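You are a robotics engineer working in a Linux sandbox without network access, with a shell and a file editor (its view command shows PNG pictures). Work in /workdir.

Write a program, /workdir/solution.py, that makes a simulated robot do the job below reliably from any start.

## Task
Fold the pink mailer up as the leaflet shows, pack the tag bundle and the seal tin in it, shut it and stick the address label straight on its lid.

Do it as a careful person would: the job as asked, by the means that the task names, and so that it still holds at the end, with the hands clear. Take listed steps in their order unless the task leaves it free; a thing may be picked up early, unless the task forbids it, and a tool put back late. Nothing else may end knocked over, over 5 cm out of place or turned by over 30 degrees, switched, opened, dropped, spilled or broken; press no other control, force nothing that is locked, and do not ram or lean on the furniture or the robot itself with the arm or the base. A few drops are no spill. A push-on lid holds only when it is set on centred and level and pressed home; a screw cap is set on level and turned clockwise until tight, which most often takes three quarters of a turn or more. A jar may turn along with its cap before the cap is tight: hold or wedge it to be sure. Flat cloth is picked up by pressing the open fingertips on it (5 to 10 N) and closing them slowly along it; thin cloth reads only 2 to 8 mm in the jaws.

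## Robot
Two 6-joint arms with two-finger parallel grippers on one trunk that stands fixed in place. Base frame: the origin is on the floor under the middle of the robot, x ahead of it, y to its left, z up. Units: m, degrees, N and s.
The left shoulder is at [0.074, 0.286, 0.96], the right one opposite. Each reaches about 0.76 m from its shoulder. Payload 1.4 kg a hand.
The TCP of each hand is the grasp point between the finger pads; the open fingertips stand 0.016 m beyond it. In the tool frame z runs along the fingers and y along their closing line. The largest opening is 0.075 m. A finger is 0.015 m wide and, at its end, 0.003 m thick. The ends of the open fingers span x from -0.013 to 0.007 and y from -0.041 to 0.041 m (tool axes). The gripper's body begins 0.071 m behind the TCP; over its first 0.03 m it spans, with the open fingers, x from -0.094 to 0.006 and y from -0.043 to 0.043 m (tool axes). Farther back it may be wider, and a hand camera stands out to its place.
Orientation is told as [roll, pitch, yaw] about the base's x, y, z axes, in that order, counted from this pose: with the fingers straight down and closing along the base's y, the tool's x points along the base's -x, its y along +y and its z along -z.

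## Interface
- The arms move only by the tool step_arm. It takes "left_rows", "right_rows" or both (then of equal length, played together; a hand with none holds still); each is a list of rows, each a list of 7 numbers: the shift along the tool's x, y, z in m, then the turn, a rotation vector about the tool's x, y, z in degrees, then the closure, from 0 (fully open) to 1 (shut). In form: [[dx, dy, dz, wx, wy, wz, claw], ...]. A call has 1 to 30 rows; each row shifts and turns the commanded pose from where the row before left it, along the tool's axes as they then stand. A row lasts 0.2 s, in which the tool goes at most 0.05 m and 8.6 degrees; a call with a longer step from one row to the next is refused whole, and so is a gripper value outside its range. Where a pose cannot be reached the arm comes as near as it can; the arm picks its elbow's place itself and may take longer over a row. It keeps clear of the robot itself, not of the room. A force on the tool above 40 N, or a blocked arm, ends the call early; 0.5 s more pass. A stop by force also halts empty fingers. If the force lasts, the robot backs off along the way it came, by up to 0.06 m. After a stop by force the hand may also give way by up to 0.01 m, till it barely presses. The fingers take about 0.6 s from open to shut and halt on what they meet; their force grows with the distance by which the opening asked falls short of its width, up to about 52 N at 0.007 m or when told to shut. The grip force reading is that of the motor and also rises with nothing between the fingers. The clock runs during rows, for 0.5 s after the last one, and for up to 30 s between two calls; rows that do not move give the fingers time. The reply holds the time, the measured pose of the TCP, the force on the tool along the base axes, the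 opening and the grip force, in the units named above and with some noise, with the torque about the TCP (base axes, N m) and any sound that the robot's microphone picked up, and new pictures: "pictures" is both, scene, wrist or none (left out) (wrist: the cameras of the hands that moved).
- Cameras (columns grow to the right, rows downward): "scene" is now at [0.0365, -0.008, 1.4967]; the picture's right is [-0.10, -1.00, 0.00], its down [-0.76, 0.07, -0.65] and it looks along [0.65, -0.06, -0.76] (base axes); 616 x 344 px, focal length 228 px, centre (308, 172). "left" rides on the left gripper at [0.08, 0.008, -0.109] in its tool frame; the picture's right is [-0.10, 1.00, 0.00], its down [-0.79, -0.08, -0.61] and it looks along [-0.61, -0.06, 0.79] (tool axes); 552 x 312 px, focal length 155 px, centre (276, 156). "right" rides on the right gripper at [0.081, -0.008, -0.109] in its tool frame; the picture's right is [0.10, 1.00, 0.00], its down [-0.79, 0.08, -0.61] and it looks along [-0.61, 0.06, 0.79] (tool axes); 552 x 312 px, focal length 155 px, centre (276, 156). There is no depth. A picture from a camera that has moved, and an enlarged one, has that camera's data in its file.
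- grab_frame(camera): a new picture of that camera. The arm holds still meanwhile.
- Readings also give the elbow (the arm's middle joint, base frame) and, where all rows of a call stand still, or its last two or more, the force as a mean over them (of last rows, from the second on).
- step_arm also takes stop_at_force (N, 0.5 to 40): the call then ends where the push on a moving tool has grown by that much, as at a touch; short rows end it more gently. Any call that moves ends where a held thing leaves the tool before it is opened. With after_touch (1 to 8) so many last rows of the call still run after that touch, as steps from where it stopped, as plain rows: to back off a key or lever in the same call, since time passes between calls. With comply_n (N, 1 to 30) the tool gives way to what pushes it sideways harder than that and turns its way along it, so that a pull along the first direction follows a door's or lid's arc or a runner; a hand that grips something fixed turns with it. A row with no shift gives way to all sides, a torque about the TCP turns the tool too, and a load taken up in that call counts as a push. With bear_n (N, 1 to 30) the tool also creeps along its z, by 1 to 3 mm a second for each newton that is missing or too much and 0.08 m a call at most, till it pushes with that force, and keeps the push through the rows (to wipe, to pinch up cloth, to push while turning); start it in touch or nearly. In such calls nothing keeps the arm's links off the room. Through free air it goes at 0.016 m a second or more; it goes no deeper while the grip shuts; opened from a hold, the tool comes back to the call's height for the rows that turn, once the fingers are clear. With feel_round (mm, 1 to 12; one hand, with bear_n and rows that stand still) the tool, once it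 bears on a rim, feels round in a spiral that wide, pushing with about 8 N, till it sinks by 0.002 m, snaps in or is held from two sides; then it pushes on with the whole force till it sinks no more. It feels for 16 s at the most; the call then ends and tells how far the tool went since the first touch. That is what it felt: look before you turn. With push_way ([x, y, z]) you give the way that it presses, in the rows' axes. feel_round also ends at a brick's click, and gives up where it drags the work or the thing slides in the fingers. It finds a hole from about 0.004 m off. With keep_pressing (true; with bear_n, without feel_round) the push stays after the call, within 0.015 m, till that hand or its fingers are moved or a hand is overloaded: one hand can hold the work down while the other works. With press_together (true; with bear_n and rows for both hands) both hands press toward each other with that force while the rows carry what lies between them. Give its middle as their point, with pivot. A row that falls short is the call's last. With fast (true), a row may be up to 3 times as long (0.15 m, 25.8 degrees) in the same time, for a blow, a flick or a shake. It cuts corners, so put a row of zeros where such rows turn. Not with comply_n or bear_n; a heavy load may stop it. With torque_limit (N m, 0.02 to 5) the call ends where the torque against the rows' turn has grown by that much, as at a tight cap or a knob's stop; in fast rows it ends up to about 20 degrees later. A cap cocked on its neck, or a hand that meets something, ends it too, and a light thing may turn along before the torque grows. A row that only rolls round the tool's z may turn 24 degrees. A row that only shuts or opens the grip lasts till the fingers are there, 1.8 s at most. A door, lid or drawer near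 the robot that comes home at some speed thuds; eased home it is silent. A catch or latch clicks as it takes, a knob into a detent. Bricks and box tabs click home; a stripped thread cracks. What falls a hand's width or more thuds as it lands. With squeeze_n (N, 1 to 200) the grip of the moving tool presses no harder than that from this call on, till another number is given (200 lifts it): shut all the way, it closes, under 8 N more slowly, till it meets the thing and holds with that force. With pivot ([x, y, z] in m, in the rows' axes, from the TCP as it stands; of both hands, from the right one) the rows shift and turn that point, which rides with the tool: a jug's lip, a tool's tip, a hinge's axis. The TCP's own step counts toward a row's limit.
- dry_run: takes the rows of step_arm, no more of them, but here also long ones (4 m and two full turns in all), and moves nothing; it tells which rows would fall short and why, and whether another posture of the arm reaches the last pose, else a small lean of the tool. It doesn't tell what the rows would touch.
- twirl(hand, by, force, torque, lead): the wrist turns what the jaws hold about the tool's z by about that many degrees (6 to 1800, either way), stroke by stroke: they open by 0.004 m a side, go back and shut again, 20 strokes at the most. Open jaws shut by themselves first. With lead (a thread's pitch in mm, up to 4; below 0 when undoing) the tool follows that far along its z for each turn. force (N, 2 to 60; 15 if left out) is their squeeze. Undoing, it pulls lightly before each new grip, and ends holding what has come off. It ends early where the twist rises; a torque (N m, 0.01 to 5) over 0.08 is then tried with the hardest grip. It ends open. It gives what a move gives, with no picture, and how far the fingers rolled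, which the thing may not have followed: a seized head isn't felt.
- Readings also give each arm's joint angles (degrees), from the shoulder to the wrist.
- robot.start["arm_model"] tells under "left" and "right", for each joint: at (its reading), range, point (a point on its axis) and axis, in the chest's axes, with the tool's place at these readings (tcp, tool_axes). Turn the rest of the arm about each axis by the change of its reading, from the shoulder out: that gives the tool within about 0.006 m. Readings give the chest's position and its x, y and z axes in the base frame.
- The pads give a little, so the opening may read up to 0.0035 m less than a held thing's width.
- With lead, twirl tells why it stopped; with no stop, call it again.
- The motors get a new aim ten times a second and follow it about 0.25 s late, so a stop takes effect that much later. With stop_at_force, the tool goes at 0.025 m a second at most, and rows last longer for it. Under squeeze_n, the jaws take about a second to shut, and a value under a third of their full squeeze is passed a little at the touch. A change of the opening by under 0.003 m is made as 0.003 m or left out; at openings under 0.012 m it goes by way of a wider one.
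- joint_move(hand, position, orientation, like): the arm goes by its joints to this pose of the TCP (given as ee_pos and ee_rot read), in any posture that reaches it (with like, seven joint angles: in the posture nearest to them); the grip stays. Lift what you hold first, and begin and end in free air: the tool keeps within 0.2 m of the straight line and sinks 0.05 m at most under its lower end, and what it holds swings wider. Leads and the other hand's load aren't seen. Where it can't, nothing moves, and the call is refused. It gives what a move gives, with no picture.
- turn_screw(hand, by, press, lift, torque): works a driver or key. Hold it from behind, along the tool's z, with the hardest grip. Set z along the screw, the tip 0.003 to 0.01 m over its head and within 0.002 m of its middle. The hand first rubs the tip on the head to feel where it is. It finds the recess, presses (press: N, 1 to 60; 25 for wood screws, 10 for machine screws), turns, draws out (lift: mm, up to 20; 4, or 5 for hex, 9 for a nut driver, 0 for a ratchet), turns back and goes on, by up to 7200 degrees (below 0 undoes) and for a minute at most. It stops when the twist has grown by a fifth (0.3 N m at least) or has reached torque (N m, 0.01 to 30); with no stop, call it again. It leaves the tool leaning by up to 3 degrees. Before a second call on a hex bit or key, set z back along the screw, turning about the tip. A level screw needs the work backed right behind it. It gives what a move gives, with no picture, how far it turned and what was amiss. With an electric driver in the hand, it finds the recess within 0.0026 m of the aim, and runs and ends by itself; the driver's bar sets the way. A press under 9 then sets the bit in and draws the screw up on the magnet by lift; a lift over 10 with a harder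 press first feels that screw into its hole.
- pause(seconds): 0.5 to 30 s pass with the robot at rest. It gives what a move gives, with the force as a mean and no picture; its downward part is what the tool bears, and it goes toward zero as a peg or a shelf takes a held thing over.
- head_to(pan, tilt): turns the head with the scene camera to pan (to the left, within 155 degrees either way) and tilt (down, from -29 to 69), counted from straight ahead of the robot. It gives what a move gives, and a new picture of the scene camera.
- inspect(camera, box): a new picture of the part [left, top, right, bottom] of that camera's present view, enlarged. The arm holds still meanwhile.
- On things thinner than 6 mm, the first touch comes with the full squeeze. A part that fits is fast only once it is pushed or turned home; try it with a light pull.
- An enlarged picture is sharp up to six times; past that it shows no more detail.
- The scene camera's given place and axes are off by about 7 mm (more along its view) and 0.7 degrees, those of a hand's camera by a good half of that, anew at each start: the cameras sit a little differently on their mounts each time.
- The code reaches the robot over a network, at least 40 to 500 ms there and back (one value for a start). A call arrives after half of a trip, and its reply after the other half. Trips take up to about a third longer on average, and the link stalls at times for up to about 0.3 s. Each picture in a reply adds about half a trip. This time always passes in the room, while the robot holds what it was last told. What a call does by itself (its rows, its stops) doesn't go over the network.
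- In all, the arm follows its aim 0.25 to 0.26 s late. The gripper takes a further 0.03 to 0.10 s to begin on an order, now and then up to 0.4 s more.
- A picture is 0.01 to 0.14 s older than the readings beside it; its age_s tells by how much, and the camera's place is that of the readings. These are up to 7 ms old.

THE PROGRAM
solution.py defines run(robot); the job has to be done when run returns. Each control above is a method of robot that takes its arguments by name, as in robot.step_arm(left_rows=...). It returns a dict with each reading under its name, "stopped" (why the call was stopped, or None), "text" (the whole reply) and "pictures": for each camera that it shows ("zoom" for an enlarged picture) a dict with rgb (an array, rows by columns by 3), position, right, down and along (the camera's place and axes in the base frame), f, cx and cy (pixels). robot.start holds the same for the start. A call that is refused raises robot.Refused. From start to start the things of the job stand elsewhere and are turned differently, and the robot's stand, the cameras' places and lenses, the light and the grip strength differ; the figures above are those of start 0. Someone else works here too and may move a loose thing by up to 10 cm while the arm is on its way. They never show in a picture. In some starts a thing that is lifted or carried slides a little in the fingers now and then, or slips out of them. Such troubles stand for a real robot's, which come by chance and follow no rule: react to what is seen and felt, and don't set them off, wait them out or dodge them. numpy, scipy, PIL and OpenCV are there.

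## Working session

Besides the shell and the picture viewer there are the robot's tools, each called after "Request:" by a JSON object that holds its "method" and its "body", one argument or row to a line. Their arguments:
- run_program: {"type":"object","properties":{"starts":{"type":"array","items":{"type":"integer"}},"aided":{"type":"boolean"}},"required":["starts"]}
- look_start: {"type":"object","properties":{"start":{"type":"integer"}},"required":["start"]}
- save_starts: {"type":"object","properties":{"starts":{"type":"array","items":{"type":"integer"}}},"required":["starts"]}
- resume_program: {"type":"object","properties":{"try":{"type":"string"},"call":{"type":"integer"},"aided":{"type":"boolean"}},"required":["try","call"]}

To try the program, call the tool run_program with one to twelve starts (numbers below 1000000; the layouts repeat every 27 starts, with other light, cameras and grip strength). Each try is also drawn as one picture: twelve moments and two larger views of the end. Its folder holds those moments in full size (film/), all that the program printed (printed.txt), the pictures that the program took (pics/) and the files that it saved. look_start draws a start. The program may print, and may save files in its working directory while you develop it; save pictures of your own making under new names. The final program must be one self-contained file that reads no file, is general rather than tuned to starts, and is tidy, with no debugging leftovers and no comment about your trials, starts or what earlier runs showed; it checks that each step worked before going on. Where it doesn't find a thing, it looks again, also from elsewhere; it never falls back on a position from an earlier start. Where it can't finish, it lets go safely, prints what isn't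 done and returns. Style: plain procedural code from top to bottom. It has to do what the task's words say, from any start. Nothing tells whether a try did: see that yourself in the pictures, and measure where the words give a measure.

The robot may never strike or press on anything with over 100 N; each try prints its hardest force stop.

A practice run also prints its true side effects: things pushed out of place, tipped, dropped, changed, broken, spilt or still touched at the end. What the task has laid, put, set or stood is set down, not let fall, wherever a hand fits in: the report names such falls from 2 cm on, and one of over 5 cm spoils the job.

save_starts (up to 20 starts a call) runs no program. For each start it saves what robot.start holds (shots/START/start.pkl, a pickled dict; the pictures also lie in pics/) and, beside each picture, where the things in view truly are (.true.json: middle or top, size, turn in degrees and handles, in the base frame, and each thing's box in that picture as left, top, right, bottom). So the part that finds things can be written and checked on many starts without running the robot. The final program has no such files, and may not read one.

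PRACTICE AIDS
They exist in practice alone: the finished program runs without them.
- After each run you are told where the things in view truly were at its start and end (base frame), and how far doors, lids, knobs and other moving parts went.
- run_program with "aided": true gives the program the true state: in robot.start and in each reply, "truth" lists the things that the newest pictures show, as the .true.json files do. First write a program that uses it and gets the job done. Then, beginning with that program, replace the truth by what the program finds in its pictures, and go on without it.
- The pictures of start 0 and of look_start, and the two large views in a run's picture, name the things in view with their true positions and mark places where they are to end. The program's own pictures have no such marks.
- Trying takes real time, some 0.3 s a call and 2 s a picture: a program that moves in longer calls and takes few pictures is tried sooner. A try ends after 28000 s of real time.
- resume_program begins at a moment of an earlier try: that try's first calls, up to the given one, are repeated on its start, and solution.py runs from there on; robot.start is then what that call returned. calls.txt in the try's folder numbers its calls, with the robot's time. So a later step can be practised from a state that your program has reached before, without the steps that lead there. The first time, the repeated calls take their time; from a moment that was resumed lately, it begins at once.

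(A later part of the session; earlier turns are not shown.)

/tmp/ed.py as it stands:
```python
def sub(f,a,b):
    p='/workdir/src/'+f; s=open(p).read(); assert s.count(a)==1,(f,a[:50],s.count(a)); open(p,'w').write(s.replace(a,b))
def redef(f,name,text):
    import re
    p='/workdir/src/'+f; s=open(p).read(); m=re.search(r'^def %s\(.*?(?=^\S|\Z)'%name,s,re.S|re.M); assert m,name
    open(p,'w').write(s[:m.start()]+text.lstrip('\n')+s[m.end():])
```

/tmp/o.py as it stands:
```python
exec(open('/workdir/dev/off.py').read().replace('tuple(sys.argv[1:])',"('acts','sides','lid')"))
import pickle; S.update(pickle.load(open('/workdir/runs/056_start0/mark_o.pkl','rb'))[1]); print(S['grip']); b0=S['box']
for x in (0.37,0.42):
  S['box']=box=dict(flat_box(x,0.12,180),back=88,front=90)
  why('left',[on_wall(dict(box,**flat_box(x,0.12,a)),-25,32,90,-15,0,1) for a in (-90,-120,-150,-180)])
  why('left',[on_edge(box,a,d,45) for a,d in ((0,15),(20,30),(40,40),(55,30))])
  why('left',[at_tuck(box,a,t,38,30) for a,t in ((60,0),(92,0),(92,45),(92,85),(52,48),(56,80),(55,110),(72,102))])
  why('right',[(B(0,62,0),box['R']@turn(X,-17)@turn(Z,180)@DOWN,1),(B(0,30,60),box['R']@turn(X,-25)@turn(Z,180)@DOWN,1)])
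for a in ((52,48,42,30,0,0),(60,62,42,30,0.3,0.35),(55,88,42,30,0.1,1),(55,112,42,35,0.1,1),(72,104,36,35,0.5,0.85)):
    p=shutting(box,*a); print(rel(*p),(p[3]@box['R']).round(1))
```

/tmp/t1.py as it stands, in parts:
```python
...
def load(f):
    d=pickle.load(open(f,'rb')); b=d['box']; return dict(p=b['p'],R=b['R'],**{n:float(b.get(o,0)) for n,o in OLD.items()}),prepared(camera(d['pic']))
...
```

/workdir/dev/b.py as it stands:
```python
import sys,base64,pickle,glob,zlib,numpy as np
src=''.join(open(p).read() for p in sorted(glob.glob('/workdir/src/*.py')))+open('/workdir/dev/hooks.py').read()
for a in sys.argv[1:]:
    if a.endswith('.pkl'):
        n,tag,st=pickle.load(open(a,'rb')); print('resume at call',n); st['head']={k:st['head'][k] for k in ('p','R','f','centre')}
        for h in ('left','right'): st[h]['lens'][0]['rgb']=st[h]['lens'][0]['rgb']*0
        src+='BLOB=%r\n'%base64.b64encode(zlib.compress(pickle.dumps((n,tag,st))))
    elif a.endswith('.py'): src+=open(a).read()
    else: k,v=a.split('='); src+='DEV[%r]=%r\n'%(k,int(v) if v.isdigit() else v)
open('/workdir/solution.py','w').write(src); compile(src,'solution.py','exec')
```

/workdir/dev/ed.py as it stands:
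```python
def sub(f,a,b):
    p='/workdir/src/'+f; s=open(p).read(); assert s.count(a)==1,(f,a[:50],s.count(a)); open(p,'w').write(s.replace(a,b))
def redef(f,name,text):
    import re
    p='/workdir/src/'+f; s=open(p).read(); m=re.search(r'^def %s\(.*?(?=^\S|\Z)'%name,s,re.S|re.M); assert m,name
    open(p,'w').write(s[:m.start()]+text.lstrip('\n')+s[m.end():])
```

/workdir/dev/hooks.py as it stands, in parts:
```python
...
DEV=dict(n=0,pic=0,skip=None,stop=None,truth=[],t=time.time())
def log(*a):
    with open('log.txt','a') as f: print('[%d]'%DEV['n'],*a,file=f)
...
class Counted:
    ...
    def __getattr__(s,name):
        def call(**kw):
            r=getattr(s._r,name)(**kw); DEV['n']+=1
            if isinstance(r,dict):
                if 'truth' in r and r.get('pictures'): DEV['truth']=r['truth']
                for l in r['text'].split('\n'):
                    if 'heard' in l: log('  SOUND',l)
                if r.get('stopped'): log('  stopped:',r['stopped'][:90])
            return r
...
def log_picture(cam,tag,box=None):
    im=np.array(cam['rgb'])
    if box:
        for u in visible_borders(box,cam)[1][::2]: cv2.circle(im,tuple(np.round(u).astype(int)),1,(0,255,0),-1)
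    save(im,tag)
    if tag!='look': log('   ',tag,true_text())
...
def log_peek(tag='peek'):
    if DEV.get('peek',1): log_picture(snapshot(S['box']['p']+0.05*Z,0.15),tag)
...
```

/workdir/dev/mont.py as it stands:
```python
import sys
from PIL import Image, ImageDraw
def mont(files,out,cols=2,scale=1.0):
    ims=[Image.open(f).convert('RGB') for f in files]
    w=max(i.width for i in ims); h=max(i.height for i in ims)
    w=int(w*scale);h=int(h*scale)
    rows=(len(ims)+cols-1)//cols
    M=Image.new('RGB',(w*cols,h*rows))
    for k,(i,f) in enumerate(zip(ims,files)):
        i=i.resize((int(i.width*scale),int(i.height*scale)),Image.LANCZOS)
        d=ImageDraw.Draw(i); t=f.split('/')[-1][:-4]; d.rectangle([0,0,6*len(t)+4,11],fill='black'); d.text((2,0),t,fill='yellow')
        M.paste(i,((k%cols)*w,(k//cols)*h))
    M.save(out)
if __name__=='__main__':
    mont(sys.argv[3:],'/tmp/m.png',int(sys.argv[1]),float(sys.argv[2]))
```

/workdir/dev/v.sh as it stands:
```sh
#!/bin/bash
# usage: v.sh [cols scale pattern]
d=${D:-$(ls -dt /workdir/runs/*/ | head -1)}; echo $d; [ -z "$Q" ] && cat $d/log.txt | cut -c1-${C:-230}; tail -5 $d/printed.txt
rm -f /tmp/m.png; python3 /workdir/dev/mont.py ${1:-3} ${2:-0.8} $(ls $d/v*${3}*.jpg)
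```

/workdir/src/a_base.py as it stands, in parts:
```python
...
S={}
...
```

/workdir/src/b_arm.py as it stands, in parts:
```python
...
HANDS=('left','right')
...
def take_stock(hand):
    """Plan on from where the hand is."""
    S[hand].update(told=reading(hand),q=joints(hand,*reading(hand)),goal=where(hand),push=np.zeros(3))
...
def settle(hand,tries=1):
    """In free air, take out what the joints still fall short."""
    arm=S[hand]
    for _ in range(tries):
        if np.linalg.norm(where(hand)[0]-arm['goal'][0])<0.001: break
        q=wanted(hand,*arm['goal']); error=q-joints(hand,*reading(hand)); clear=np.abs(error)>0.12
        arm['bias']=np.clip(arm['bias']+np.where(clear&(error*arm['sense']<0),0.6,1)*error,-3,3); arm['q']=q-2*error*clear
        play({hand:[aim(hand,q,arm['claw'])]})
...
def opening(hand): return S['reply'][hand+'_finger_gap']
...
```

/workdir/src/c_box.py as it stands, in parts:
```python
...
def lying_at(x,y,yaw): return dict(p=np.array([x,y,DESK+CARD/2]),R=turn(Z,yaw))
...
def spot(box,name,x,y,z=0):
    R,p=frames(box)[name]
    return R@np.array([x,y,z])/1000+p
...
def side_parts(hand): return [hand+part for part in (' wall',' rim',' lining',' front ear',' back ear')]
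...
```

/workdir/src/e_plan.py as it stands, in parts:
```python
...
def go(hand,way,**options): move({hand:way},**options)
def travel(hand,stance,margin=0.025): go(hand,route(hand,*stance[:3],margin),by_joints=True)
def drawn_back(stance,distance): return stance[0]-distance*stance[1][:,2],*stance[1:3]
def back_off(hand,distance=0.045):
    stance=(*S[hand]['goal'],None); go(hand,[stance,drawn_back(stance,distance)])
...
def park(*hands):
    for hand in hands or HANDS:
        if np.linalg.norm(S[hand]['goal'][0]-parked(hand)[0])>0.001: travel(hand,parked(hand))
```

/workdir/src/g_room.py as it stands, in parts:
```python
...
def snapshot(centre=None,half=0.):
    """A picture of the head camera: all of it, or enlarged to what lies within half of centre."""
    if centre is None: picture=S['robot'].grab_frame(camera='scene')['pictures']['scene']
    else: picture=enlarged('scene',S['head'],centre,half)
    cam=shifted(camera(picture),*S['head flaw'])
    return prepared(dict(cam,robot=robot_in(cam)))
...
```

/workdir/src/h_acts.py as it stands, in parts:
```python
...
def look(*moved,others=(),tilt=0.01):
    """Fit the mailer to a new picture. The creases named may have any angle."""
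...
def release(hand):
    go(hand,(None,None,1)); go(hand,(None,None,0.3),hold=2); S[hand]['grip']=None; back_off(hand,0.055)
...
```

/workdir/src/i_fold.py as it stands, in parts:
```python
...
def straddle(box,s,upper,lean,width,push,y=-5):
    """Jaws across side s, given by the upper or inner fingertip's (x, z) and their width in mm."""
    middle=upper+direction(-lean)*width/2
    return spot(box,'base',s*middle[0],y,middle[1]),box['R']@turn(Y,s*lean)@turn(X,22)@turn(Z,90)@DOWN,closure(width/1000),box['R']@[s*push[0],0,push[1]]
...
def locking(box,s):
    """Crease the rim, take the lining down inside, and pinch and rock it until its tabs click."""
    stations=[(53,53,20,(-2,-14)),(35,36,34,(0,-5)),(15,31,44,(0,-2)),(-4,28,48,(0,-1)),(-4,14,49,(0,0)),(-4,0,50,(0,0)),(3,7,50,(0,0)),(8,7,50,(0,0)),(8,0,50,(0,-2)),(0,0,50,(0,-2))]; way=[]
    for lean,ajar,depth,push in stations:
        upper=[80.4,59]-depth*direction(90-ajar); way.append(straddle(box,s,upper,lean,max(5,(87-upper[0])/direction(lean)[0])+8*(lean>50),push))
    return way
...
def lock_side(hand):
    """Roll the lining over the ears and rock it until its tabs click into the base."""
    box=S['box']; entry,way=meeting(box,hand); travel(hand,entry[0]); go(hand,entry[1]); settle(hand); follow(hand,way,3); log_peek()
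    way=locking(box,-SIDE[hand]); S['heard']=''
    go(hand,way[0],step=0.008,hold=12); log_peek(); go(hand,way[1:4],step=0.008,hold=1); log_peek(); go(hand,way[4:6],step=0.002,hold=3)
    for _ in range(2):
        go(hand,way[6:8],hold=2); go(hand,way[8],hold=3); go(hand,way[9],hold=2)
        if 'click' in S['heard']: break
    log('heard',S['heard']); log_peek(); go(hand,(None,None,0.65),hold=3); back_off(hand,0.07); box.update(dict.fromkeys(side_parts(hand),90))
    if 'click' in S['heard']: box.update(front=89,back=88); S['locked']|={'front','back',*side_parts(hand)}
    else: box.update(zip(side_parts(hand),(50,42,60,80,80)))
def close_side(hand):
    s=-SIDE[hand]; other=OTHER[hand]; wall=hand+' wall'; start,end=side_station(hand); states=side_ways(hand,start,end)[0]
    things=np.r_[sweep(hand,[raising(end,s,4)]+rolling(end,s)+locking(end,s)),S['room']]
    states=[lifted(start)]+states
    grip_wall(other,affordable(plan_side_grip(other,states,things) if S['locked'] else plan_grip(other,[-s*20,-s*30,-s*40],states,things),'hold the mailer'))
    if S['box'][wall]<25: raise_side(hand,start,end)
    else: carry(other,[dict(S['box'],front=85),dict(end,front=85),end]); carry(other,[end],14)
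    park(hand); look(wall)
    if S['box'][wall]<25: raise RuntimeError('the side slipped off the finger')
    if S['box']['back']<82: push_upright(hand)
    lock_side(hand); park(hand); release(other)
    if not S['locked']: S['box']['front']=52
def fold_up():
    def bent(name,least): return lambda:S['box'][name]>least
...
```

View /tmp/m.png

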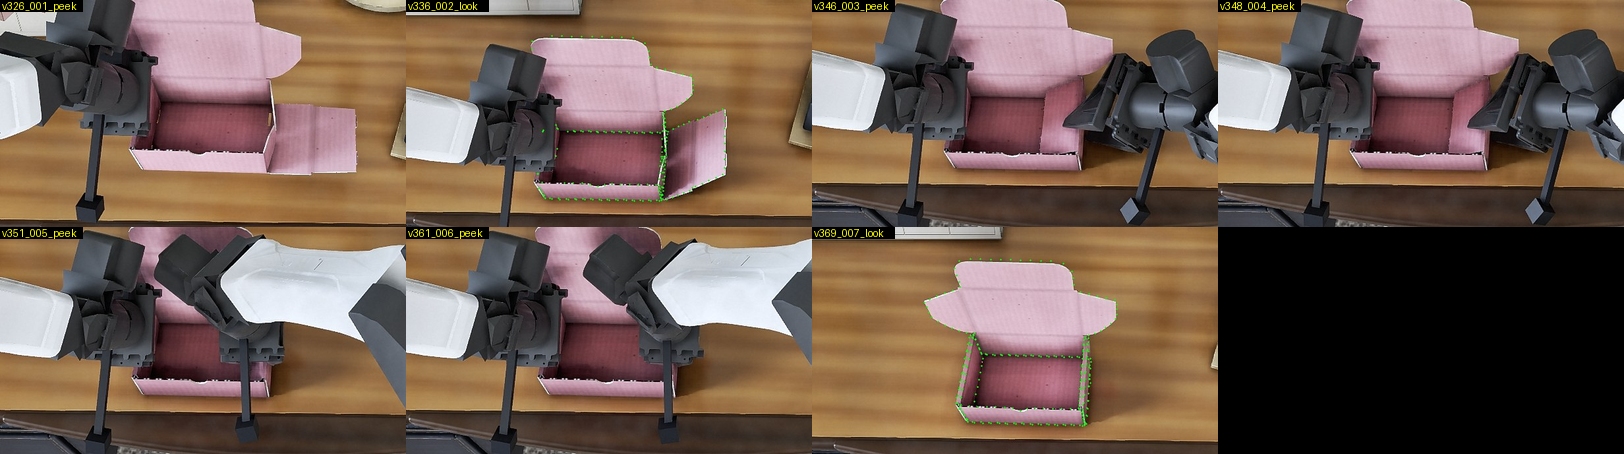

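```bash
cd /workdir; cat dev/sides.py | tail -30; grep -l click runs/*/log.txt; for r in $(grep -l click runs/*/log.txt); do echo $r; grep -B3 -A2 'SOUND.*click' $r | cut -c1-200; done | tail -70
```

```text
    for a,far,gap in ((14,38,0),(26,38,0),(40,38,0),(52,36,0),(64,30,30),(77,24,45),(90,r,45)):
        c,n=np.array([np.cos(np.radians(a)),np.sin(np.radians(a))]),np.array([-np.sin(np.radians(a)),np.cos(np.radians(a))])
        way.append(straddle(box,s,[85.8,0]+c*(63+far)-n*3,55,gap,n*1.9,np.interp(a,[14,52],[-30,-5])))
    for roll in (25,50,75,100):
        a=np.radians(90+roll); c,n=np.array([np.cos(a),np.sin(a)]),np.array([-np.sin(a),np.cos(a)])
        push=n*6; push[0]=min(push[0],-2)
        way.append(straddle(box,s,[85.8,58.7]+c*(r+4)-n,55,45,push,-5))
    for lean,left,far,push in ((53,53,r,(-2,-14)),(35,36,34,(0,-5)),(15,31,44,(0,-2)),(-4,28,48,(0,-1)),(-4,14,49,(0,0)),(-4,0,50,(0,0)),(3,7,50,(0,0)),(8,7,50,(0,0)),(8,0,50,(0,-2)),(0,0,50,(0,-2))):
        upper=[80.4,59]-far*np.array([np.sin(np.radians(left)),np.cos(np.radians(left))])
        way.append(straddle(box,s,upper,lean,max(5,(87-upper[0])/np.cos(np.radians(lean)))+8*(lean>50),push,-5))
    return way
def side(hand,first,second,go=True):
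    box=S['box']; s=-SIDE[hand]; k='LR'[s>0]; other=OTHER[hand]; x,lean,flip=S['grip']
    boxes=[dict(box,front=90,**dict(zip('pR',between((first['p'],first['R']),(second['p'],second['R']),a)))) for a in (0,0.1,0.4,0.7,1)]
    way=[side_way(b,s)[n] for n,b in enumerate(boxes)]; tip,R=way[0][:2]; held=[(*on_wall(b,x,32,90,lean,flip,1),-6*Z) for b in boxes]
    entry=[(tip+first['R']@[s*0.032,0,z],R,1) for z in (0.03,-0.012)]+[(tip-0.012*Z,R,1)]; lifted=tipped(boxes[0],22,front=68)
    if not go:
        why(hand,entry+way+side_way(boxes[-1],s)[5:],S['room']); why(other,held+[on_wall(lifted,x,32,68,lean,flip,1)]); return
    wall_to(other,75,3); wall_to(other,68,0,tipped(box,12)); wall_to(other,68,0,lifted); box.update(lifted)
    travel(hand,*entry[0]); move(step=0.012,**{hand:entry[1:]+[way[0][:3]]}); wall_to(other,90,6,boxes[0])
    move(step=0.012,**{hand:way,other:held}); wall_to(other,91,14,boxes[-1]); box.update(boxes[-1]); look('down'); mark('i'+k)
def roll(hand,first=0):
    box=S['box']; s=-SIDE[hand]; way=side_way(box,s); k='LR'[s>0]
    follow(hand,way[first:11],3,every=2); move(step=0.008,hold=12,**{hand:way[11]}); peek(hand,'crease',130)
    move(step=0.008,hold=1,**{hand:way[12:15]}); peek(hand,'deep',130); show(hand); move(step=0.002,hold=3,**{hand:way[15:17]}); move(hold=2,**{hand:way[17:19]}); move(hold=3,**{hand:way[19]}); move(hold=2,**{hand:way[20]}); peek(hand,'shut',130); show(hand)
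    move(hold=3,**{hand:(None,None,0.65)}); back_off(hand,0.07); box.update({n+k:90 for n in ('outer','top','inner','fear','bear')})
def upright(hand):
    box=S['box']; s=-SIDE[hand]; a0=box['back']-6; angles=np.linspace(a0,97,3)
    c,plan=plan_push(hand,[('lid',s*x,y) for x,y in ((65,200),(65,150))],[dict(box,back=a) for a in angles],[0,0.03,0.08],0,things=around(hand)); told('upright',c,plan)
    enter(hand,plan); move(step=0.012,hold=10,**{hand:plan['way']}); zoom_at(B(0,30,60),100,'upright'); move(**{hand:plan['leave']}); box['back']=88; park(hand)
runs/054_start0/log.txt
runs/057_start0/log.txt
runs/072_start0/log.txt
runs/054_start0/log.txt
[201]    T r14 388 175 751 -80 t0 | front 89 back 86 lid 1 fearL 85 bearL 79 fearR 90 bearR 89 outerR 89 topR 84 innerR 86 wingR 2
[201]  right tip [79.7 -4.2  8.2] err [-0.6  0.8 -1.3] F [ 3.3 -2.3  3.4] gap 0.0141 q [ 48.  53. -15.  31.  -5.  36.]
[202]   STOP stopped in row 3 (right hand): the held thing left the tool; the commanded pose is now the measured one []
[203]   SOUND ['heard: click, click']
[204]    T r15 389 175 751 -80 t0 | front 89 back 86 lid 1 fearL 85 bearL 79 fearR 90 bearR 90 outerR 90 topR 87 innerR 93 wingR 2
[204]  right tip [83.9 -4.8  5.5] err [-1.7  0.2 -3.7] F [ 3.1 -2.5  2.8] gap 0.0059 q [ 51.  59. -27.  44. -13.  36.]
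runs/057_start0/log.txt
[249]    T a 384 143 751 -92 t0 | front 90 back 85 lid -4 fearL 90 bearL 90 outerL 90 topL 86 innerL 93 wingL 69 bearR 90 outerR 90 topR 87 innerR 93
[249]  left tip [-82.3 -11.1   8. ] err [ 1.1  0.9 -1. ] F [1.5 1.9 0. ] gap 0.0141 q [-10.  15.  58. -17.  -2. -14.]
[250]   SOUND ['heard: click, click']
[251]    T b 384 144 751 -92 t0 | front 90 back 85 lid -5 fearL 90 bearL 89 outerL 90 topL 88 innerL 91 wingL 69 bearR 90 outerR 90 topR 87 innerR 93
[251]  left tip [-82.2 -11.9   7.4] err [ 1.2  0.1 -2.1] F [ 3.7 -0.6  5.7] gap 0.01 q [-10.  15.  58. -17.  -2. -13.]
runs/072_start0/log.txt
[303]   stopped: stopped in row 6 (left hand): the held thing left the tool; the commanded pose is now the 
[305]     peek T(391 140 751 -93 t0)  front 89 back 86 RFE 79 RBE 80 LFE 90 LBE 91 LW 90 LR 98 LL 59 LG 12
[306]   stopped: stopped in row 10 (left hand): the held thing left the tool; the commanded pose is now the
[309]   SOUND heard: click, click
[310]   stopped: stopped in row 3 (left hand): the held thing left the tool; the commanded pose is now the 
[311] heard heard: click, click
```

```bash
cd /workdir; sed -n 345,372p runs/073_start0/calls.txt | cut -c1-200; cat > /tmp/x.py <<'E'
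def experiment():
    box=S['box']; box.update(lying_at(0.383,0.150,-90)); box.update(dict.fromkeys(side_parts('right'),90))
    for h in HANDS: take_stock(h)
    S['reply']=S['robot'].pause(seconds=0.5)
    for h in HANDS: take_stock(h)
    log_picture(snapshot(spot(box,'base',80,0,20),0.05),'a')
    hand='right'; s=1
    way=locking(box,s); first=straddle(box,s,[70,9],0,30,(0,0))
    travel(hand,drawn_back(first,0.08)); go(hand,first); settle(hand); log_picture(snapshot(spot(box,'base',80,0,20),0.1),'b')
    go(hand,way[9],hold=3); log_peek(); log(opening(hand))
    go(hand,(None,None,1),hold=3); log_peek(); log(opening(hand))
    go(hand,(None,None,1,-8*Z),hold=3); log_peek()
    go(hand,(None,None,0.65),hold=3); log_peek()
    go(hand,straddle(box,s,[40,25],0,60,(0,0)),hold=3); log_peek()
E
python3 dev/b.py runs/072_start0/mark_sright.pkl /tmp/x.py
```

```text
345 776.5 s step_arm
346 776.7 s inspect
347 780.4 s step_arm
348 780.6 s inspect
349 783.0 s step_arm
350 785.1 s step_arm
351 785.4 s inspect
352 788.4 s step_arm
353 790.2 s step_arm
354 791.8 s step_arm
355 794.0 s step_arm
356 794.9 s step_arm
357 796.4 s step_arm
358 797.9 s step_arm
359 799.9 s step_arm
360 801.0 s step_arm
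361 801.2 s inspect
362 802.9 s step_arm
363 804.5 s step_arm
364 810.0 s step_arm
365 811.1 s step_arm
366 812.7 s step_arm
367 814.2 s step_arm
368 817.5 s step_arm
369 817.7 s inspect
resume at call 320
```

Request:
{"method": "resume_program", "body": {
  "try": "073_start0",
  "call": 369,
  "aided": true
}}

```text
start 0: the program ran to its end; ended at 838 s after 16 calls; force stops 0; side effects: none; picture: runs/074_start0/film.png
truly, at the start (base frame, m): pink mailer middle [0.428, 0.124, 0.751], turned -103.0 degrees; tag bundle middle [0.436, -0.348, 0.768], turned -18.0 degrees; pink mailer inside top [0.432, 0.123, 0.752], turned -103.0 degrees; seal tin middle [0.412, -0.421, 0.767], turned -18.0 degrees; address label middle [0.464, -0.262, 0.834], turned -18.0 degrees; pink mailer right front ear middle [0.322, 0.038, 0.751], turned to -0.0 degrees (shut 90.0, open 0.0); pink mailer front wall middle [0.345, 0.143, 0.751], turned to 0.0 degrees (shut 90.0, open 0.0); pink mailer right outer wall middle [0.401, 0.012, 0.751], turned to -0.0 degrees (shut 90.0, open 0.0); pink mailer right wall top middle [0.394, -0.019, 0.751], turned to 0.0 degrees (shut 90.0, open 0.0); pink mailer right inner wall middle [0.387, -0.049, 0.751], turned to 0.0 degrees (shut 90.0, open 0.0); pink mailer right back ear middle [0.484, -0.001, 0.751], turned to 0.0 degrees (shut 90.0, open 0.0); pink mailer left front ear middle [0.371, 0.248, 0.751], turned to -0.0 degrees (shut 90.0, open 0.0); pink mailer back wall middle [0.511, 0.104, 0.751], turned to -0.0 degrees (shut 90.0, open 0.0); pink mailer left outer wall middle [0.454, 0.236, 0.751], turned to -0.0 degrees (shut 90.0, open 0.0); pink mailer left wall top middle [0.461, 0.266, 0.751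], turned to 0.0 degrees (shut 90.0, open 0.0); label feeder middle [0.476, -0.223, 0.796], turned -18.0 degrees
truly, at the end (base frame, m): pink mailer middle [0.385, 0.144, 0.751], turned -88.0 degrees; tag bundle middle [0.436, -0.348, 0.768], turned -18.0 degrees; pink mailer inside top [0.389, 0.144, 0.752], turned -88.0 degrees; seal tin middle [0.412, -0.421, 0.767], turned -18.0 degrees; address label middle [0.464, -0.262, 0.834], turned -18.0 degrees; pink mailer right inner wall middle [0.388, 0.063, 0.781], turned to 92.3 degrees (shut 90.0, open 0.0); pink mailer right outer wall middle [0.388, 0.058, 0.78], turned to 89.5 degrees (shut 90.0, open 0.0); pink mailer right wall top middle [0.388, 0.06, 0.809], turned to 87.0 degrees (shut 90.0, open 0.0); pink mailer right front ear middle [0.355, 0.059, 0.78], turned to 89.5 degrees (shut 90.0, open 0.0); pink mailer right back ear middle [0.42, 0.062, 0.78], turned to 89.5 degrees (shut 90.0, open 0.0); pink mailer front wall middle [0.328, 0.142, 0.78], turned to 87.4 degrees (shut 90.0, open 0.0); pink mailer back wall middle [0.442, 0.146, 0.78], turned to 87.3 degrees (shut 90.0, open 0.0); pink mailer right lid wing middle [0.447, 0.047, 0.865], turned to 0.5 degrees (shut 90.0, open 0.0); pink mailer lid middle [0.444, 0.146, 0.864], turned to 2.1 degrees (shut 90.0, open 0.0); pink mailer left inner wall middle [0.382, 0.226, 0.78], turned to 89.6 degrees (shut 90.0, open 0.0); pink mailer left wall top middle [0.382, 0.228, 0.809], turned to 90.8 degrees (shut 90.0, open 0.0)
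truly, parts that move: pink mailer right front ear turns from 90 (shut) to 0 (open) degrees: -0 at the start, -0 to 90.1 on the way, 89.5 at the end; pink mailer front wall turns from 90 (shut) to 0 (open) degrees: 0 at the start, 0 to 89 on the way, 87.4 at the end; pink mailer right outer wall turns from 90 (shut) to 0 (open) degrees: -0 at the start, -0 to 90.5 on the way, 89.5 at the end; pink mailer right wall top turns from 90 (shut) to 0 (open) degrees: 0 at the start, -0.1 to 104.6 on the way, 87 at the end; pink mailer right inner wall turns from 90 (shut) to 0 (open) degrees: 0 at the start, 0 to 108.7 on the way, 92.3 at the end; pink mailer right back ear turns from 90 (shut) to 0 (open) degrees: 0 at the start, 0 to 90.1 on the way, 89.5 at the end; pink mailer left front ear turns from 90 (shut) to 0 (open) degrees: -0 at the start, -0 to 89.5 on the way, 89.5 at the end; pink mailer back wall turns from 90 (shut) to 0 (open) degrees: -0 at the start, -0 to 87.3 on the way, 87.3 at the end
```

```bash
cd /workdir; C=170 dev/v.sh 4 0.66 | grep -v '^  \+[~^F]\| == '
```

```text
/workdir/runs/074_start0/
[322]     a T(380 145 751 -91 t0)  front 87 LFE 90 LBE 90 LW 90 LR 91 LL 90 LG 9
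[326]     b T(380 145 751 -91 t0)  front 87 back 87 RFE 90 RBE 90 RW 90 RR 86 RL 93 LFE 90 LL 90
[328]     peek T(380 146 751 -91 t0)  front 87 back 87 RFE 90 RBE 90 RW 90 RR 87 RL 94 LW 90 LL 90
[328] 0.0063
[330]     peek T(380 147 753 -91 t1)  front 87 back 87 RFE 90 RBE 90 RW 90 RR 87 RL 93 LW 90 LL 90
[330] 0.0056
[332]     peek T(380 146 752 -91 t0)  front 87 back 87 RFE 90 RBE 90 RW 90 RR 87 RL 93 LW 90 LL 90
[334]     peek T(380 145 751 -91 t0)  front 87 back 87 RFE 90 RBE 90 RW 90 RR 87 RL 92 LW 90 LL 90
[336]     peek T(385 144 751 -88 t0)  front 87 back 87 RFE 90 RBE 90 RW 90 RR 87 RL 92 LR 91 LL 90
[336] FINISHED real=204
```

View /tmp/m.png

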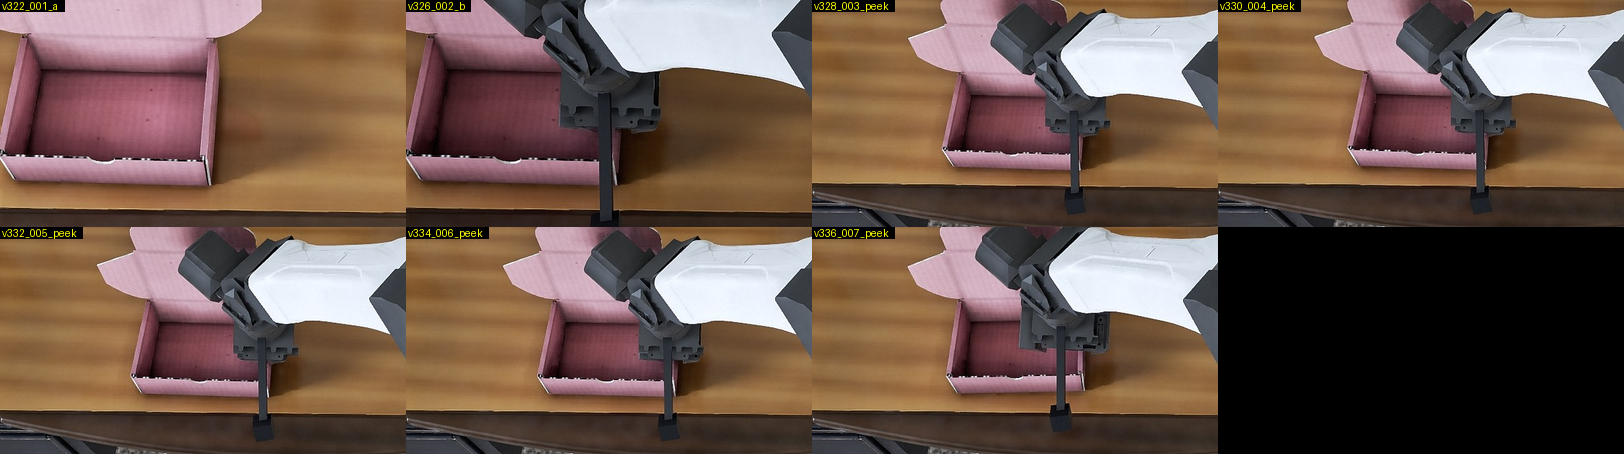

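```bash
cd /workdir; python3 - <<'E'
s=open('dev/hooks.py').read()
s=s.replace("""                if r.get('stopped'): log(""","""                open('raw.txt','a').write('[%d] %s %s\\n'%(DEV['n'],name,[l[:150] for l in r['text'].split('\\n') if not re.match('(left|right|chest|head|t:)',l)]))
                if r.get('stopped'): log(""")
open('dev/hooks.py','w').write(s)
E
python3 dev/b.py runs/072_start0/mark_sright.pkl peek=0
```

```text
resume at call 320
```

Request:
{"method": "resume_program", "body": {
  "try": "072_start0",
  "call": 320,
  "aided": true
}}

```text
start 0: the program ran to its end; ended at 818 s after 45 calls; force stops 0; side effects: none; picture: runs/075_start0/film.png
truly, at the start (base frame, m): pink mailer middle [0.428, 0.124, 0.751], turned -103.0 degrees; tag bundle middle [0.436, -0.348, 0.768], turned -18.0 degrees; pink mailer inside top [0.432, 0.123, 0.752], turned -103.0 degrees; seal tin middle [0.412, -0.421, 0.767], turned -18.0 degrees; address label middle [0.464, -0.262, 0.834], turned -18.0 degrees; pink mailer right front ear middle [0.322, 0.038, 0.751], turned to -0.0 degrees (shut 90.0, open 0.0); pink mailer front wall middle [0.345, 0.143, 0.751], turned to 0.0 degrees (shut 90.0, open 0.0); pink mailer right outer wall middle [0.401, 0.012, 0.751], turned to -0.0 degrees (shut 90.0, open 0.0); pink mailer right wall top middle [0.394, -0.019, 0.751], turned to 0.0 degrees (shut 90.0, open 0.0); pink mailer right inner wall middle [0.387, -0.049, 0.751], turned to 0.0 degrees (shut 90.0, open 0.0); pink mailer right back ear middle [0.484, -0.001, 0.751], turned to 0.0 degrees (shut 90.0, open 0.0); pink mailer left front ear middle [0.371, 0.248, 0.751], turned to -0.0 degrees (shut 90.0, open 0.0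); pink mailer back wall middle [0.511, 0.104, 0.751], turned to -0.0 degrees (shut 90.0, open 0.0); pink mailer left outer wall middle [0.454, 0.236, 0.751], turned to -0.0 degrees (shut 90.0, open 0.0); pink mailer left wall top middle [0.461, 0.266, 0.751], turned to 0.0 degrees (shut 90.0, open 0.0); label feeder middle [0.476, -0.223, 0.796], turned -18.0 degrees
truly, at the end (base frame, m): pink mailer middle [0.382, 0.144, 0.751], turned -91.0 degrees; tag bundle middle [0.436, -0.348, 0.768], turned -18.0 degrees; pink mailer inside top [0.386, 0.144, 0.752], turned -91.0 degrees; seal tin middle [0.412, -0.421, 0.767], turned -18.0 degrees; address label middle [0.464, -0.262, 0.834], turned -18.0 degrees; pink mailer left lid wing middle [0.439, 0.242, 0.866], turned to 9.1 degrees (shut 90.0, open 0.0); pink mailer left wall top middle [0.383, 0.228, 0.809], turned to 90.6 degrees (shut 90.0, open 0.0); pink mailer left outer wall middle [0.383, 0.23, 0.78], turned to 89.5 degrees (shut 90.0, open 0.0); pink mailer left inner wall middle [0.383, 0.226, 0.78], turned to 89.9 degrees (shut 90.0, open 0.0); swap goods board middle [0.45, -0.305, 0.754], turned -18.0 degrees; pink mailer tuck flap middle [0.442, 0.143, 0.944], turned to 0.2 degrees (shut 90.0, open 0.0); pink mailer lid middle [0.441, 0.143, 0.864], turned to 2.0 degrees (shut 90.0, open 0.0); label feeder middle [0.476, -0.223, 0.796], turned -18.0 degrees; pink mailer front wall middle [0.324, 0.145, 0.78], turned to 87.3 degrees (shut 90.0, open 0.0); pink mailer back wall middle [0.439, 0.143, 0.78], turned to 87.2 degrees (shut 90.0, open 0.0)
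truly, parts that move: pink mailer right front ear turns from 90 (shut) to 0 (open) degrees: -0 at the start, -0 to 92.6 on the way, 89.5 at the end; pink mailer front wall turns from 90 (shut) to 0 (open) degrees: 0 at the start, 0 to 89 on the way, 87.3 at the end; pink mailer right outer wall turns from 90 (shut) to 0 (open) degrees: -0 at the start, -0 to 90.5 on the way, 89.5 at the end; pink mailer right wall top turns from 90 (shut) to 0 (open) degrees: 0 at the start, -0.1 to 104.4 on the way, 86.1 at the end; pink mailer right inner wall turns from 90 (shut) to 0 (open) degrees: 0 at the start, 0 to 105.7 on the way, 93.2 at the end; pink mailer right back ear turns from 90 (shut) to 0 (open) degrees: 0 at the start, 0 to 92.4 on the way, 89.5 at the end; pink mailer left front ear turns from 90 (shut) to 0 (open) degrees: -0 at the start, -0 to -0 on the way, -0 at the end; pink mailer back wall turns from 90 (shut) to 0 (open) degrees: -0 at the start, -0 to 87.2 on the way, 87.2 at the end
```

```bash
cd /workdir; d=$(ls -dt runs/*/ | head -1); cut -c1-170 $d/log.txt | head -20; tail -28 $d/raw.txt | cut -c1-260
```

```text
[320] #### sright  t=723 real=0
[320] == close the right side
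[320] close the right side cost 0.8
[320] hold the mailer cost 2.1
[324] grip left base [-0.083 -0.015  0.032] opening 0.0059
[335]   look (382 151 -90 t0) 0.79 T(379 147 751 -90 t0)  RFE 84/91 RBE 83/91 RW 41 LG 9/46
[346]   stopped: stopped in row 6 (right hand): the held thing left the tool; the commanded pose is now the
[348]   stopped: stopped in row 3 (right hand): the held thing left the tool; the commanded pose is now the
[352]   stopped: stopped in row 4 (right hand): the held thing left the tool; the commanded pose is now the
[356]   stopped: stopped in row 4 (right hand): the held thing left the tool; the commanded pose is now the
[357] heard 
[365]   look (385 149 -90 t0) 0.77 T(382 144 751 -91 t0)  RFE ?/86 RBE ?/80 RW ?/91 RR ?/112 RL ?/61 LG 9
[365] FAILED old_up
    for hand in HANDS: step('s'+hand,insist,'close the %s side'%hand,lambda:hand+' wall' in S['locked'],close_side,hand,moved=side_parts(hand)[:3])
                       ~~~~^^^^^^^^^^^^^^^^^^^^^^^^^^^^^^^^^^^^^^^^^^^^^^^^^^^^^^^^^^^^^^^^^^^^^^^^^^^^^^^^^^^^^^^^^^^^^^^^^^^^^^^^^^^^^^^^^^^^^^^^
  File "solution.py", line 1102, in step
    action(*a,**k)
    ~~~~~~^^^^^^^^
  File "solution.py", line 1115, in insist
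    _insist(what,done,action,*a,**k)
[338] step_arm []
[339] step_arm []
[340] step_arm []
[341] step_arm []
[342] step_arm []
[343] step_arm []
[344] step_arm []
[345] step_arm []
[346] step_arm ['stopped in row 6 (right hand): the held thing left the tool; the commanded pose is now the measured one']
[347] step_arm []
[348] step_arm ['stopped in row 3 (right hand): the held thing left the tool; the commanded pose is now the measured one']
[349] step_arm []
[350] step_arm []
[351] step_arm []
[352] step_arm ['stopped in row 4 (right hand): the held thing left the tool; the commanded pose is now the measured one']
[353] step_arm []
[354] step_arm []
[355] step_arm []
[356] step_arm ['stopped in row 4 (right hand): the held thing left the tool; the commanded pose is now the measured one']
[357] step_arm []
[358] step_arm []
[359] step_arm []
[360] step_arm []
[361] step_arm []
[362] step_arm []
[363] step_arm []
[364] step_arm []
[365] inspect ['3.62 times; it has an f, cx and cy of its own']
```

```bash
cd /workdir; cat > /tmp/e.py <<'E'
exec(open('/workdir/dev/ed.py').read())
sub('i_fold.py',"""    log('heard',S['heard']); log_peek(); go(hand,(None,None,0.65),hold=3); back_off(hand,0.07); box.update(dict.fromkeys(side_parts(hand),90))
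    if 'click' in S['heard']: box.update(front=89,back=88); S['locked']|={'front','back',*side_parts(hand)}
    else: box.update(zip(side_parts(hand),(50,42,60,80,80)))
""","""    else: go(hand,(None,None,1),hold=3)
    log('heard',S['heard']); log_peek(); go(hand,(None,None,0.65),hold=3); back_off(hand,0.07); box.update(dict.fromkeys(side_parts(hand),90),front=88,back=88)
def stays_closed(hand):
    \"\"\"Whether a side that no hand holds stands closed; if its tabs are out, it springs open.\"\"\"
    parts=side_parts(hand); sprung=dict(S['box'],**dict(zip(parts,(50,42,60,80,80))),front=88 if S['locked'] else 52)
    look(*parts[:3],others=[sprung]); wall,rim,lining=(S['box'][n] for n in parts[:3])
    return wall>80 and wall+rim+lining>255
""")
sub('i_fold.py',"""    lock_side(hand); park(hand); release(other)
    if not S['locked']: S['box']['front']=52
""","""    lock_side(hand); park(hand); release(other); park(other)
    if 'click' in S['heard'] or stays_closed(hand):
        S['box'].update(dict.fromkeys(side_parts(hand),90),front=88,back=88); S['locked']|={'front','back',*side_parts(hand)}
""")
E
python3 /tmp/e.py; python3 - <<'E'
import pickle,numpy as np
L=pickle.load(open('/tmp/lay.pkl','rb')); print(type(L))
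for k,v in (L.items() if isinstance(L,dict) else enumerate(L)): print(k,v)
E
cat /tmp/t4.py; ls shots | tr '\n' ' '; ls runs/*/survey.pkl
```

```text
<class 'dict'>
0 (array([ 0.46381153, -0.26240491,  0.834     ]), array([[ 0.95105652,  0.30901699,  0.        ],
       [-0.30901699,  0.95105652,  0.        ],
       [ 0.        ,  0.        ,  1.        ]]), -18.0)
1 (array([ 0.48298249, -0.18451965,  0.834     ]), array([[ 0.83867057, -0.54463904,  0.        ],
       [ 0.54463904,  0.83867057,  0.        ],
       [ 0.        ,  0.        ,  1.        ]]), 33.0)
2 (array([ 0.45906668, -0.25970629,  0.834     ]), array([[ 0.25881905, -0.96592583,  0.        ],
       [ 0.96592583,  0.25881905,  0.        ],
       [ 0.        ,  0.        ,  1.        ]]), 75.0)
3 (array([ 0.42829371, -0.30293332,  0.834     ]), array([[-0.96592583,  0.25881905,  0.        ],
       [-0.25881905, -0.96592583,  0.        ],
       [ 0.        ,  0.        ,  1.        ]]), -165.0)
4 (array([ 0.54710805, -0.1349209 ,  0.834     ]), array([[ 0.15643447, -0.98768834,  0.        ],
       [ 0.98768834,  0.15643447,  0.        ],
       [ 0.        ,  0.        ,  1.        ]]), 81.0)
5 (array([ 0.53369887, -0.21390333,  0.834     ]), array([[ 0.94551858, -0.32556815,  0.        ],
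       [ 0.32556815,  0.94551858,  0.        ],
       [ 0.        ,  0.        ,  1.        ]]), 19.0)
6 (array([ 0.57159047, -0.08507903,  0.834     ]), array([[ 0.78801075, -0.61566148,  0.        ],
       [ 0.61566148,  0.78801075,  0.        ],
       [ 0.        ,  0.        ,  1.        ]]), 38.0)
7 (array([ 0.5200791 , -0.23389195,  0.834     ]), array([[-0.98768834,  0.15643447,  0.        ],
       [-0.15643447, -0.98768834,  0.        ],
       [ 0.        ,  0.        ,  1.        ]]), -171.0)
8 (array([ 0.48814095, -0.25094517,  0.834     ]), array([[-0.99939083,  0.0348995 ,  0.        ],
       [-0.0348995 , -0.99939083,  0.        ],
       [ 0.        ,  0.        ,  1.        ]]), -178.0)
9 (array([ 0.48536713, -0.21728423,  0.834     ]), array([[ 0.87461971, -0.48480962,  0.        ],
       [ 0.48480962,  0.87461971,  0.        ],
       [ 0.        ,  0.        ,  1.        ]]), 29.0)
10 (array([ 0.53251355, -0.19480736,  0.834     ]), array([[-0.27563736,  0.9612617 ,  0.        ],
       [-0.9612617 , -0.27563736,  0.        ],
       [ 0.        ,  0.        ,  1.        ]]), -106.0)
11 (array([ 0.70857072, -0.23398629,  0.834     ]), array([[-0.9998477 ,  0.01745241,  0.        ],
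       [-0.01745241, -0.9998477 ,  0.        ],
       [ 0.        ,  0.        ,  1.        ]]), -179.0)
12 (array([ 0.39769887, -0.24890333,  0.834     ]), array([[ 0.94551858, -0.32556815,  0.        ],
       [ 0.32556815,  0.94551858,  0.        ],
       [ 0.        ,  0.        ,  1.        ]]), 19.0)
13 (array([ 0.59415598, -0.16534248,  0.834     ]), array([[ 0.9961947 , -0.08715574,  0.        ],
       [ 0.08715574,  0.9961947 ,  0.        ],
       [ 0.        ,  0.        ,  1.        ]]), 5.0)
14 (array([ 0.55093332, -0.21270629,  0.834     ]), array([[ 0.25881905,  0.96592583,  0.        ],
       [-0.96592583,  0.25881905,  0.        ],
       [ 0.        ,  0.        ,  1.        ]]), -75.0)
15 (array([ 0.44917817, -0.20762015,  0.834     ]), array([[ 0.68199836, -0.7313537 ,  0.        ],
       [ 0.7313537 ,  0.68199836,  0.        ],
       [ 0.        ,  0.        ,  1.        ]]), 47.0)
16 (array([ 0.44209933, -0.34581153,  0.834     ]), array([[-0.80901699, -0.58778525,  0.        ],
       [ 0.58778525, -0.80901699,  0.        ],
       [ 0.        ,  0.        ,  1.        ]]), 144.0)
17 (array([ 0.55371205, -0.25896672,  0.834     ]), array([[ 0.9781476 ,  0.20791169,  0.        ],
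       [-0.20791169,  0.9781476 ,  0.        ],
       [ 0.        ,  0.        ,  1.        ]]), -12.0)
18 (array([ 0.5886063 , -0.28878091,  0.834     ]), array([[ 0.91354546,  0.40673664,  0.        ],
       [-0.40673664,  0.91354546,  0.        ],
       [ 0.        ,  0.        ,  1.        ]]), -24.0)
19 (array([ 0.51947442, -0.14287587,  0.834     ]), array([[ 0.99026807, -0.1391731 ,  0.        ],
       [ 0.1391731 ,  0.99026807,  0.        ],
       [ 0.        ,  0.        ,  1.        ]]), 8.0)
20 (array([ 0.3971228 , -0.21783665,  0.834     ]), array([[ 0.60181502, -0.79863551,  0.        ],
       [ 0.79863551,  0.60181502,  0.        ],
       [ 0.        ,  0.        ,  1.        ]]), 53.0)
21 (array([ 0.55990333, -0.10430113,  0.834     ]), array([[-0.32556815, -0.94551858,  0.        ],
       [ 0.94551858, -0.32556815,  0.        ],
       [ 0.        ,  0.        ,  1.        ]]), 109.0)
22 (array([ 0.61721819, -0.08542766,  0.834     ]), array([[ 0.93969262, -0.34202014,  0.        ],
       [ 0.34202014,  0.93969262,  0.        ],
       [ 0.        ,  0.        ,  1.        ]]), 20.0)
23 (array([ 0.51167567, -0.25769273,  0.834     ]), array([[-0.52991926, -0.8480481 ,  0.        ],
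       [ 0.8480481 , -0.52991926,  0.        ],
       [ 0.        ,  0.        ,  1.        ]]), 122.0)
24 (array([ 0.64368655, -0.22906743,  0.834     ]), array([[-0.95630476, -0.2923717 ,  0.        ],
       [ 0.2923717 , -0.95630476,  0.        ],
       [ 0.        ,  0.        ,  1.        ]]), 163.0)
25 (array([ 0.46171024, -0.34787666,  0.834     ]), array([[-0.99862953,  0.05233596,  0.        ],
       [-0.05233596, -0.99862953,  0.        ],
       [ 0.        ,  0.        ,  1.        ]]), -177.0)
26 (array([ 0.55812334, -0.27128976,  0.834     ]), array([[ 0.05233596, -0.99862953,  0.        ],
       [ 0.99862953,  0.05233596,  0.        ],
       [ 0.        ,  0.        ,  1.        ]]), 87.0)
exec(open('/workdir/dev/o.py').read())
LAY=pickle.load(open('/tmp/lay.pkl','rb')); ims=[]
for s in range(27):
    st=pickle.load(open('shots/%d/start.pkl'%s,'rb')); cam=prepared(camera(st['pictures']['scene'])); L,F,yaw=LAY[s]; t=time.time(); out=''
    m=[t for t in json.load(open('shots/%d/pics/000_scene.true.json'%s))['things'] if t['name']=='pink mailer']
    S['box']=b=find_mailer(dict(lying_at(0,0,0),**dict.fromkeys(CREASES,0)),cam)
    for n,off in (('label',0),('tag bundle',-0.09),('seal tin',-0.167)):
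        f=S[n]=locate(n,cam,(0.55,-0.22),0.27); out+=' | %.2f %s %d'%(f['score'],((f['p']-L-F[:,1]*off)[:2]*1000).round().astype(int),wrapped(heading(f['R'])-yaw,LOOKS[n][1]))
    try: S['edge']=front_edge(cam)
    except RuntimeError: out+=' noedge'
    print(s,out.split('|')[2],end=';') or 0 and print('edge',S['edge'][0][1].round(2),S['edge'][1].round(3),'box',m and (((b['p']-m[0]['centre'])[:2]*1000).round(),round(wrapped(heading(b['R'])-m[0]['yaw']))))
0 1 10 11 12 13 14 15 16 17 18 19 2 20 21 22 23 24 25 26 27 28 3 4 5 6 7 8 9 runs/065_start0/survey.pkl
```

```bash
cd /workdir; grep -n "stays_closed" src/i_fold.py; sed -n '/^def lock_side/,/^def fold_up/p' src/i_fold.py
```

```text
236:def stays_closed(hand):
252:    if 'click' in S['heard'] or stays_closed(hand):
def lock_side(hand):
    """Roll the lining over the ears and rock it until its tabs click into the base."""
    box=S['box']; entry,way=meeting(box,hand); travel(hand,entry[0]); go(hand,entry[1]); settle(hand); follow(hand,way,3); log_peek()
    way=locking(box,-SIDE[hand]); S['heard']=''
    go(hand,way[0],step=0.008,hold=12); log_peek(); go(hand,way[1:4],step=0.008,hold=1); log_peek(); go(hand,way[4:6],step=0.002,hold=3)
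    for _ in range(2):
        go(hand,way[6:8],hold=2); go(hand,way[8],hold=3); go(hand,way[9],hold=2)
        if 'click' in S['heard']: break
    else: go(hand,(None,None,1),hold=3)
    log('heard',S['heard']); log_peek(); go(hand,(None,None,0.65),hold=3); back_off(hand,0.07); box.update(dict.fromkeys(side_parts(hand),90),front=88,back=88)
def stays_closed(hand):
    """Whether a side that no hand holds stands closed; if its tabs are out, it springs open."""
    parts=side_parts(hand); sprung=dict(S['box'],**dict(zip(parts,(50,42,60,80,80))),front=88 if S['locked'] else 52)
    look(*parts[:3],others=[sprung]); wall,rim,lining=(S['box'][n] for n in parts[:3])
    return wall>80 and wall+rim+lining>255
def close_side(hand):
    s=-SIDE[hand]; other=OTHER[hand]; wall=hand+' wall'; start,end=side_station(hand); states=side_ways(hand,start,end)[0]
    things=np.r_[sweep(hand,[raising(end,s,4)]+rolling(end,s)+locking(end,s)),S['room']]
    states=[lifted(start)]+states
    grip_wall(other,affordable(plan_side_grip(other,states,things) if S['locked'] else plan_grip(other,[-s*20,-s*30,-s*40],states,things),'hold the mailer'))
    if S['box'][wall]<25: raise_side(hand,start,end)
    else: carry(other,[dict(S['box'],front=85),dict(end,front=85),end]); carry(other,[end],14)
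    park(hand); look(wall)
    if S['box'][wall]<25: raise RuntimeError('the side slipped off the finger')
    if S['box']['back']<82: push_upright(hand)
    lock_side(hand); park(hand); release(other); park(other)
    if 'click' in S['heard'] or stays_closed(hand):
        S['box'].update(dict.fromkeys(side_parts(hand),90),front=88,back=88); S['locked']|={'front','back',*side_parts(hand)}
def fold_up():
```

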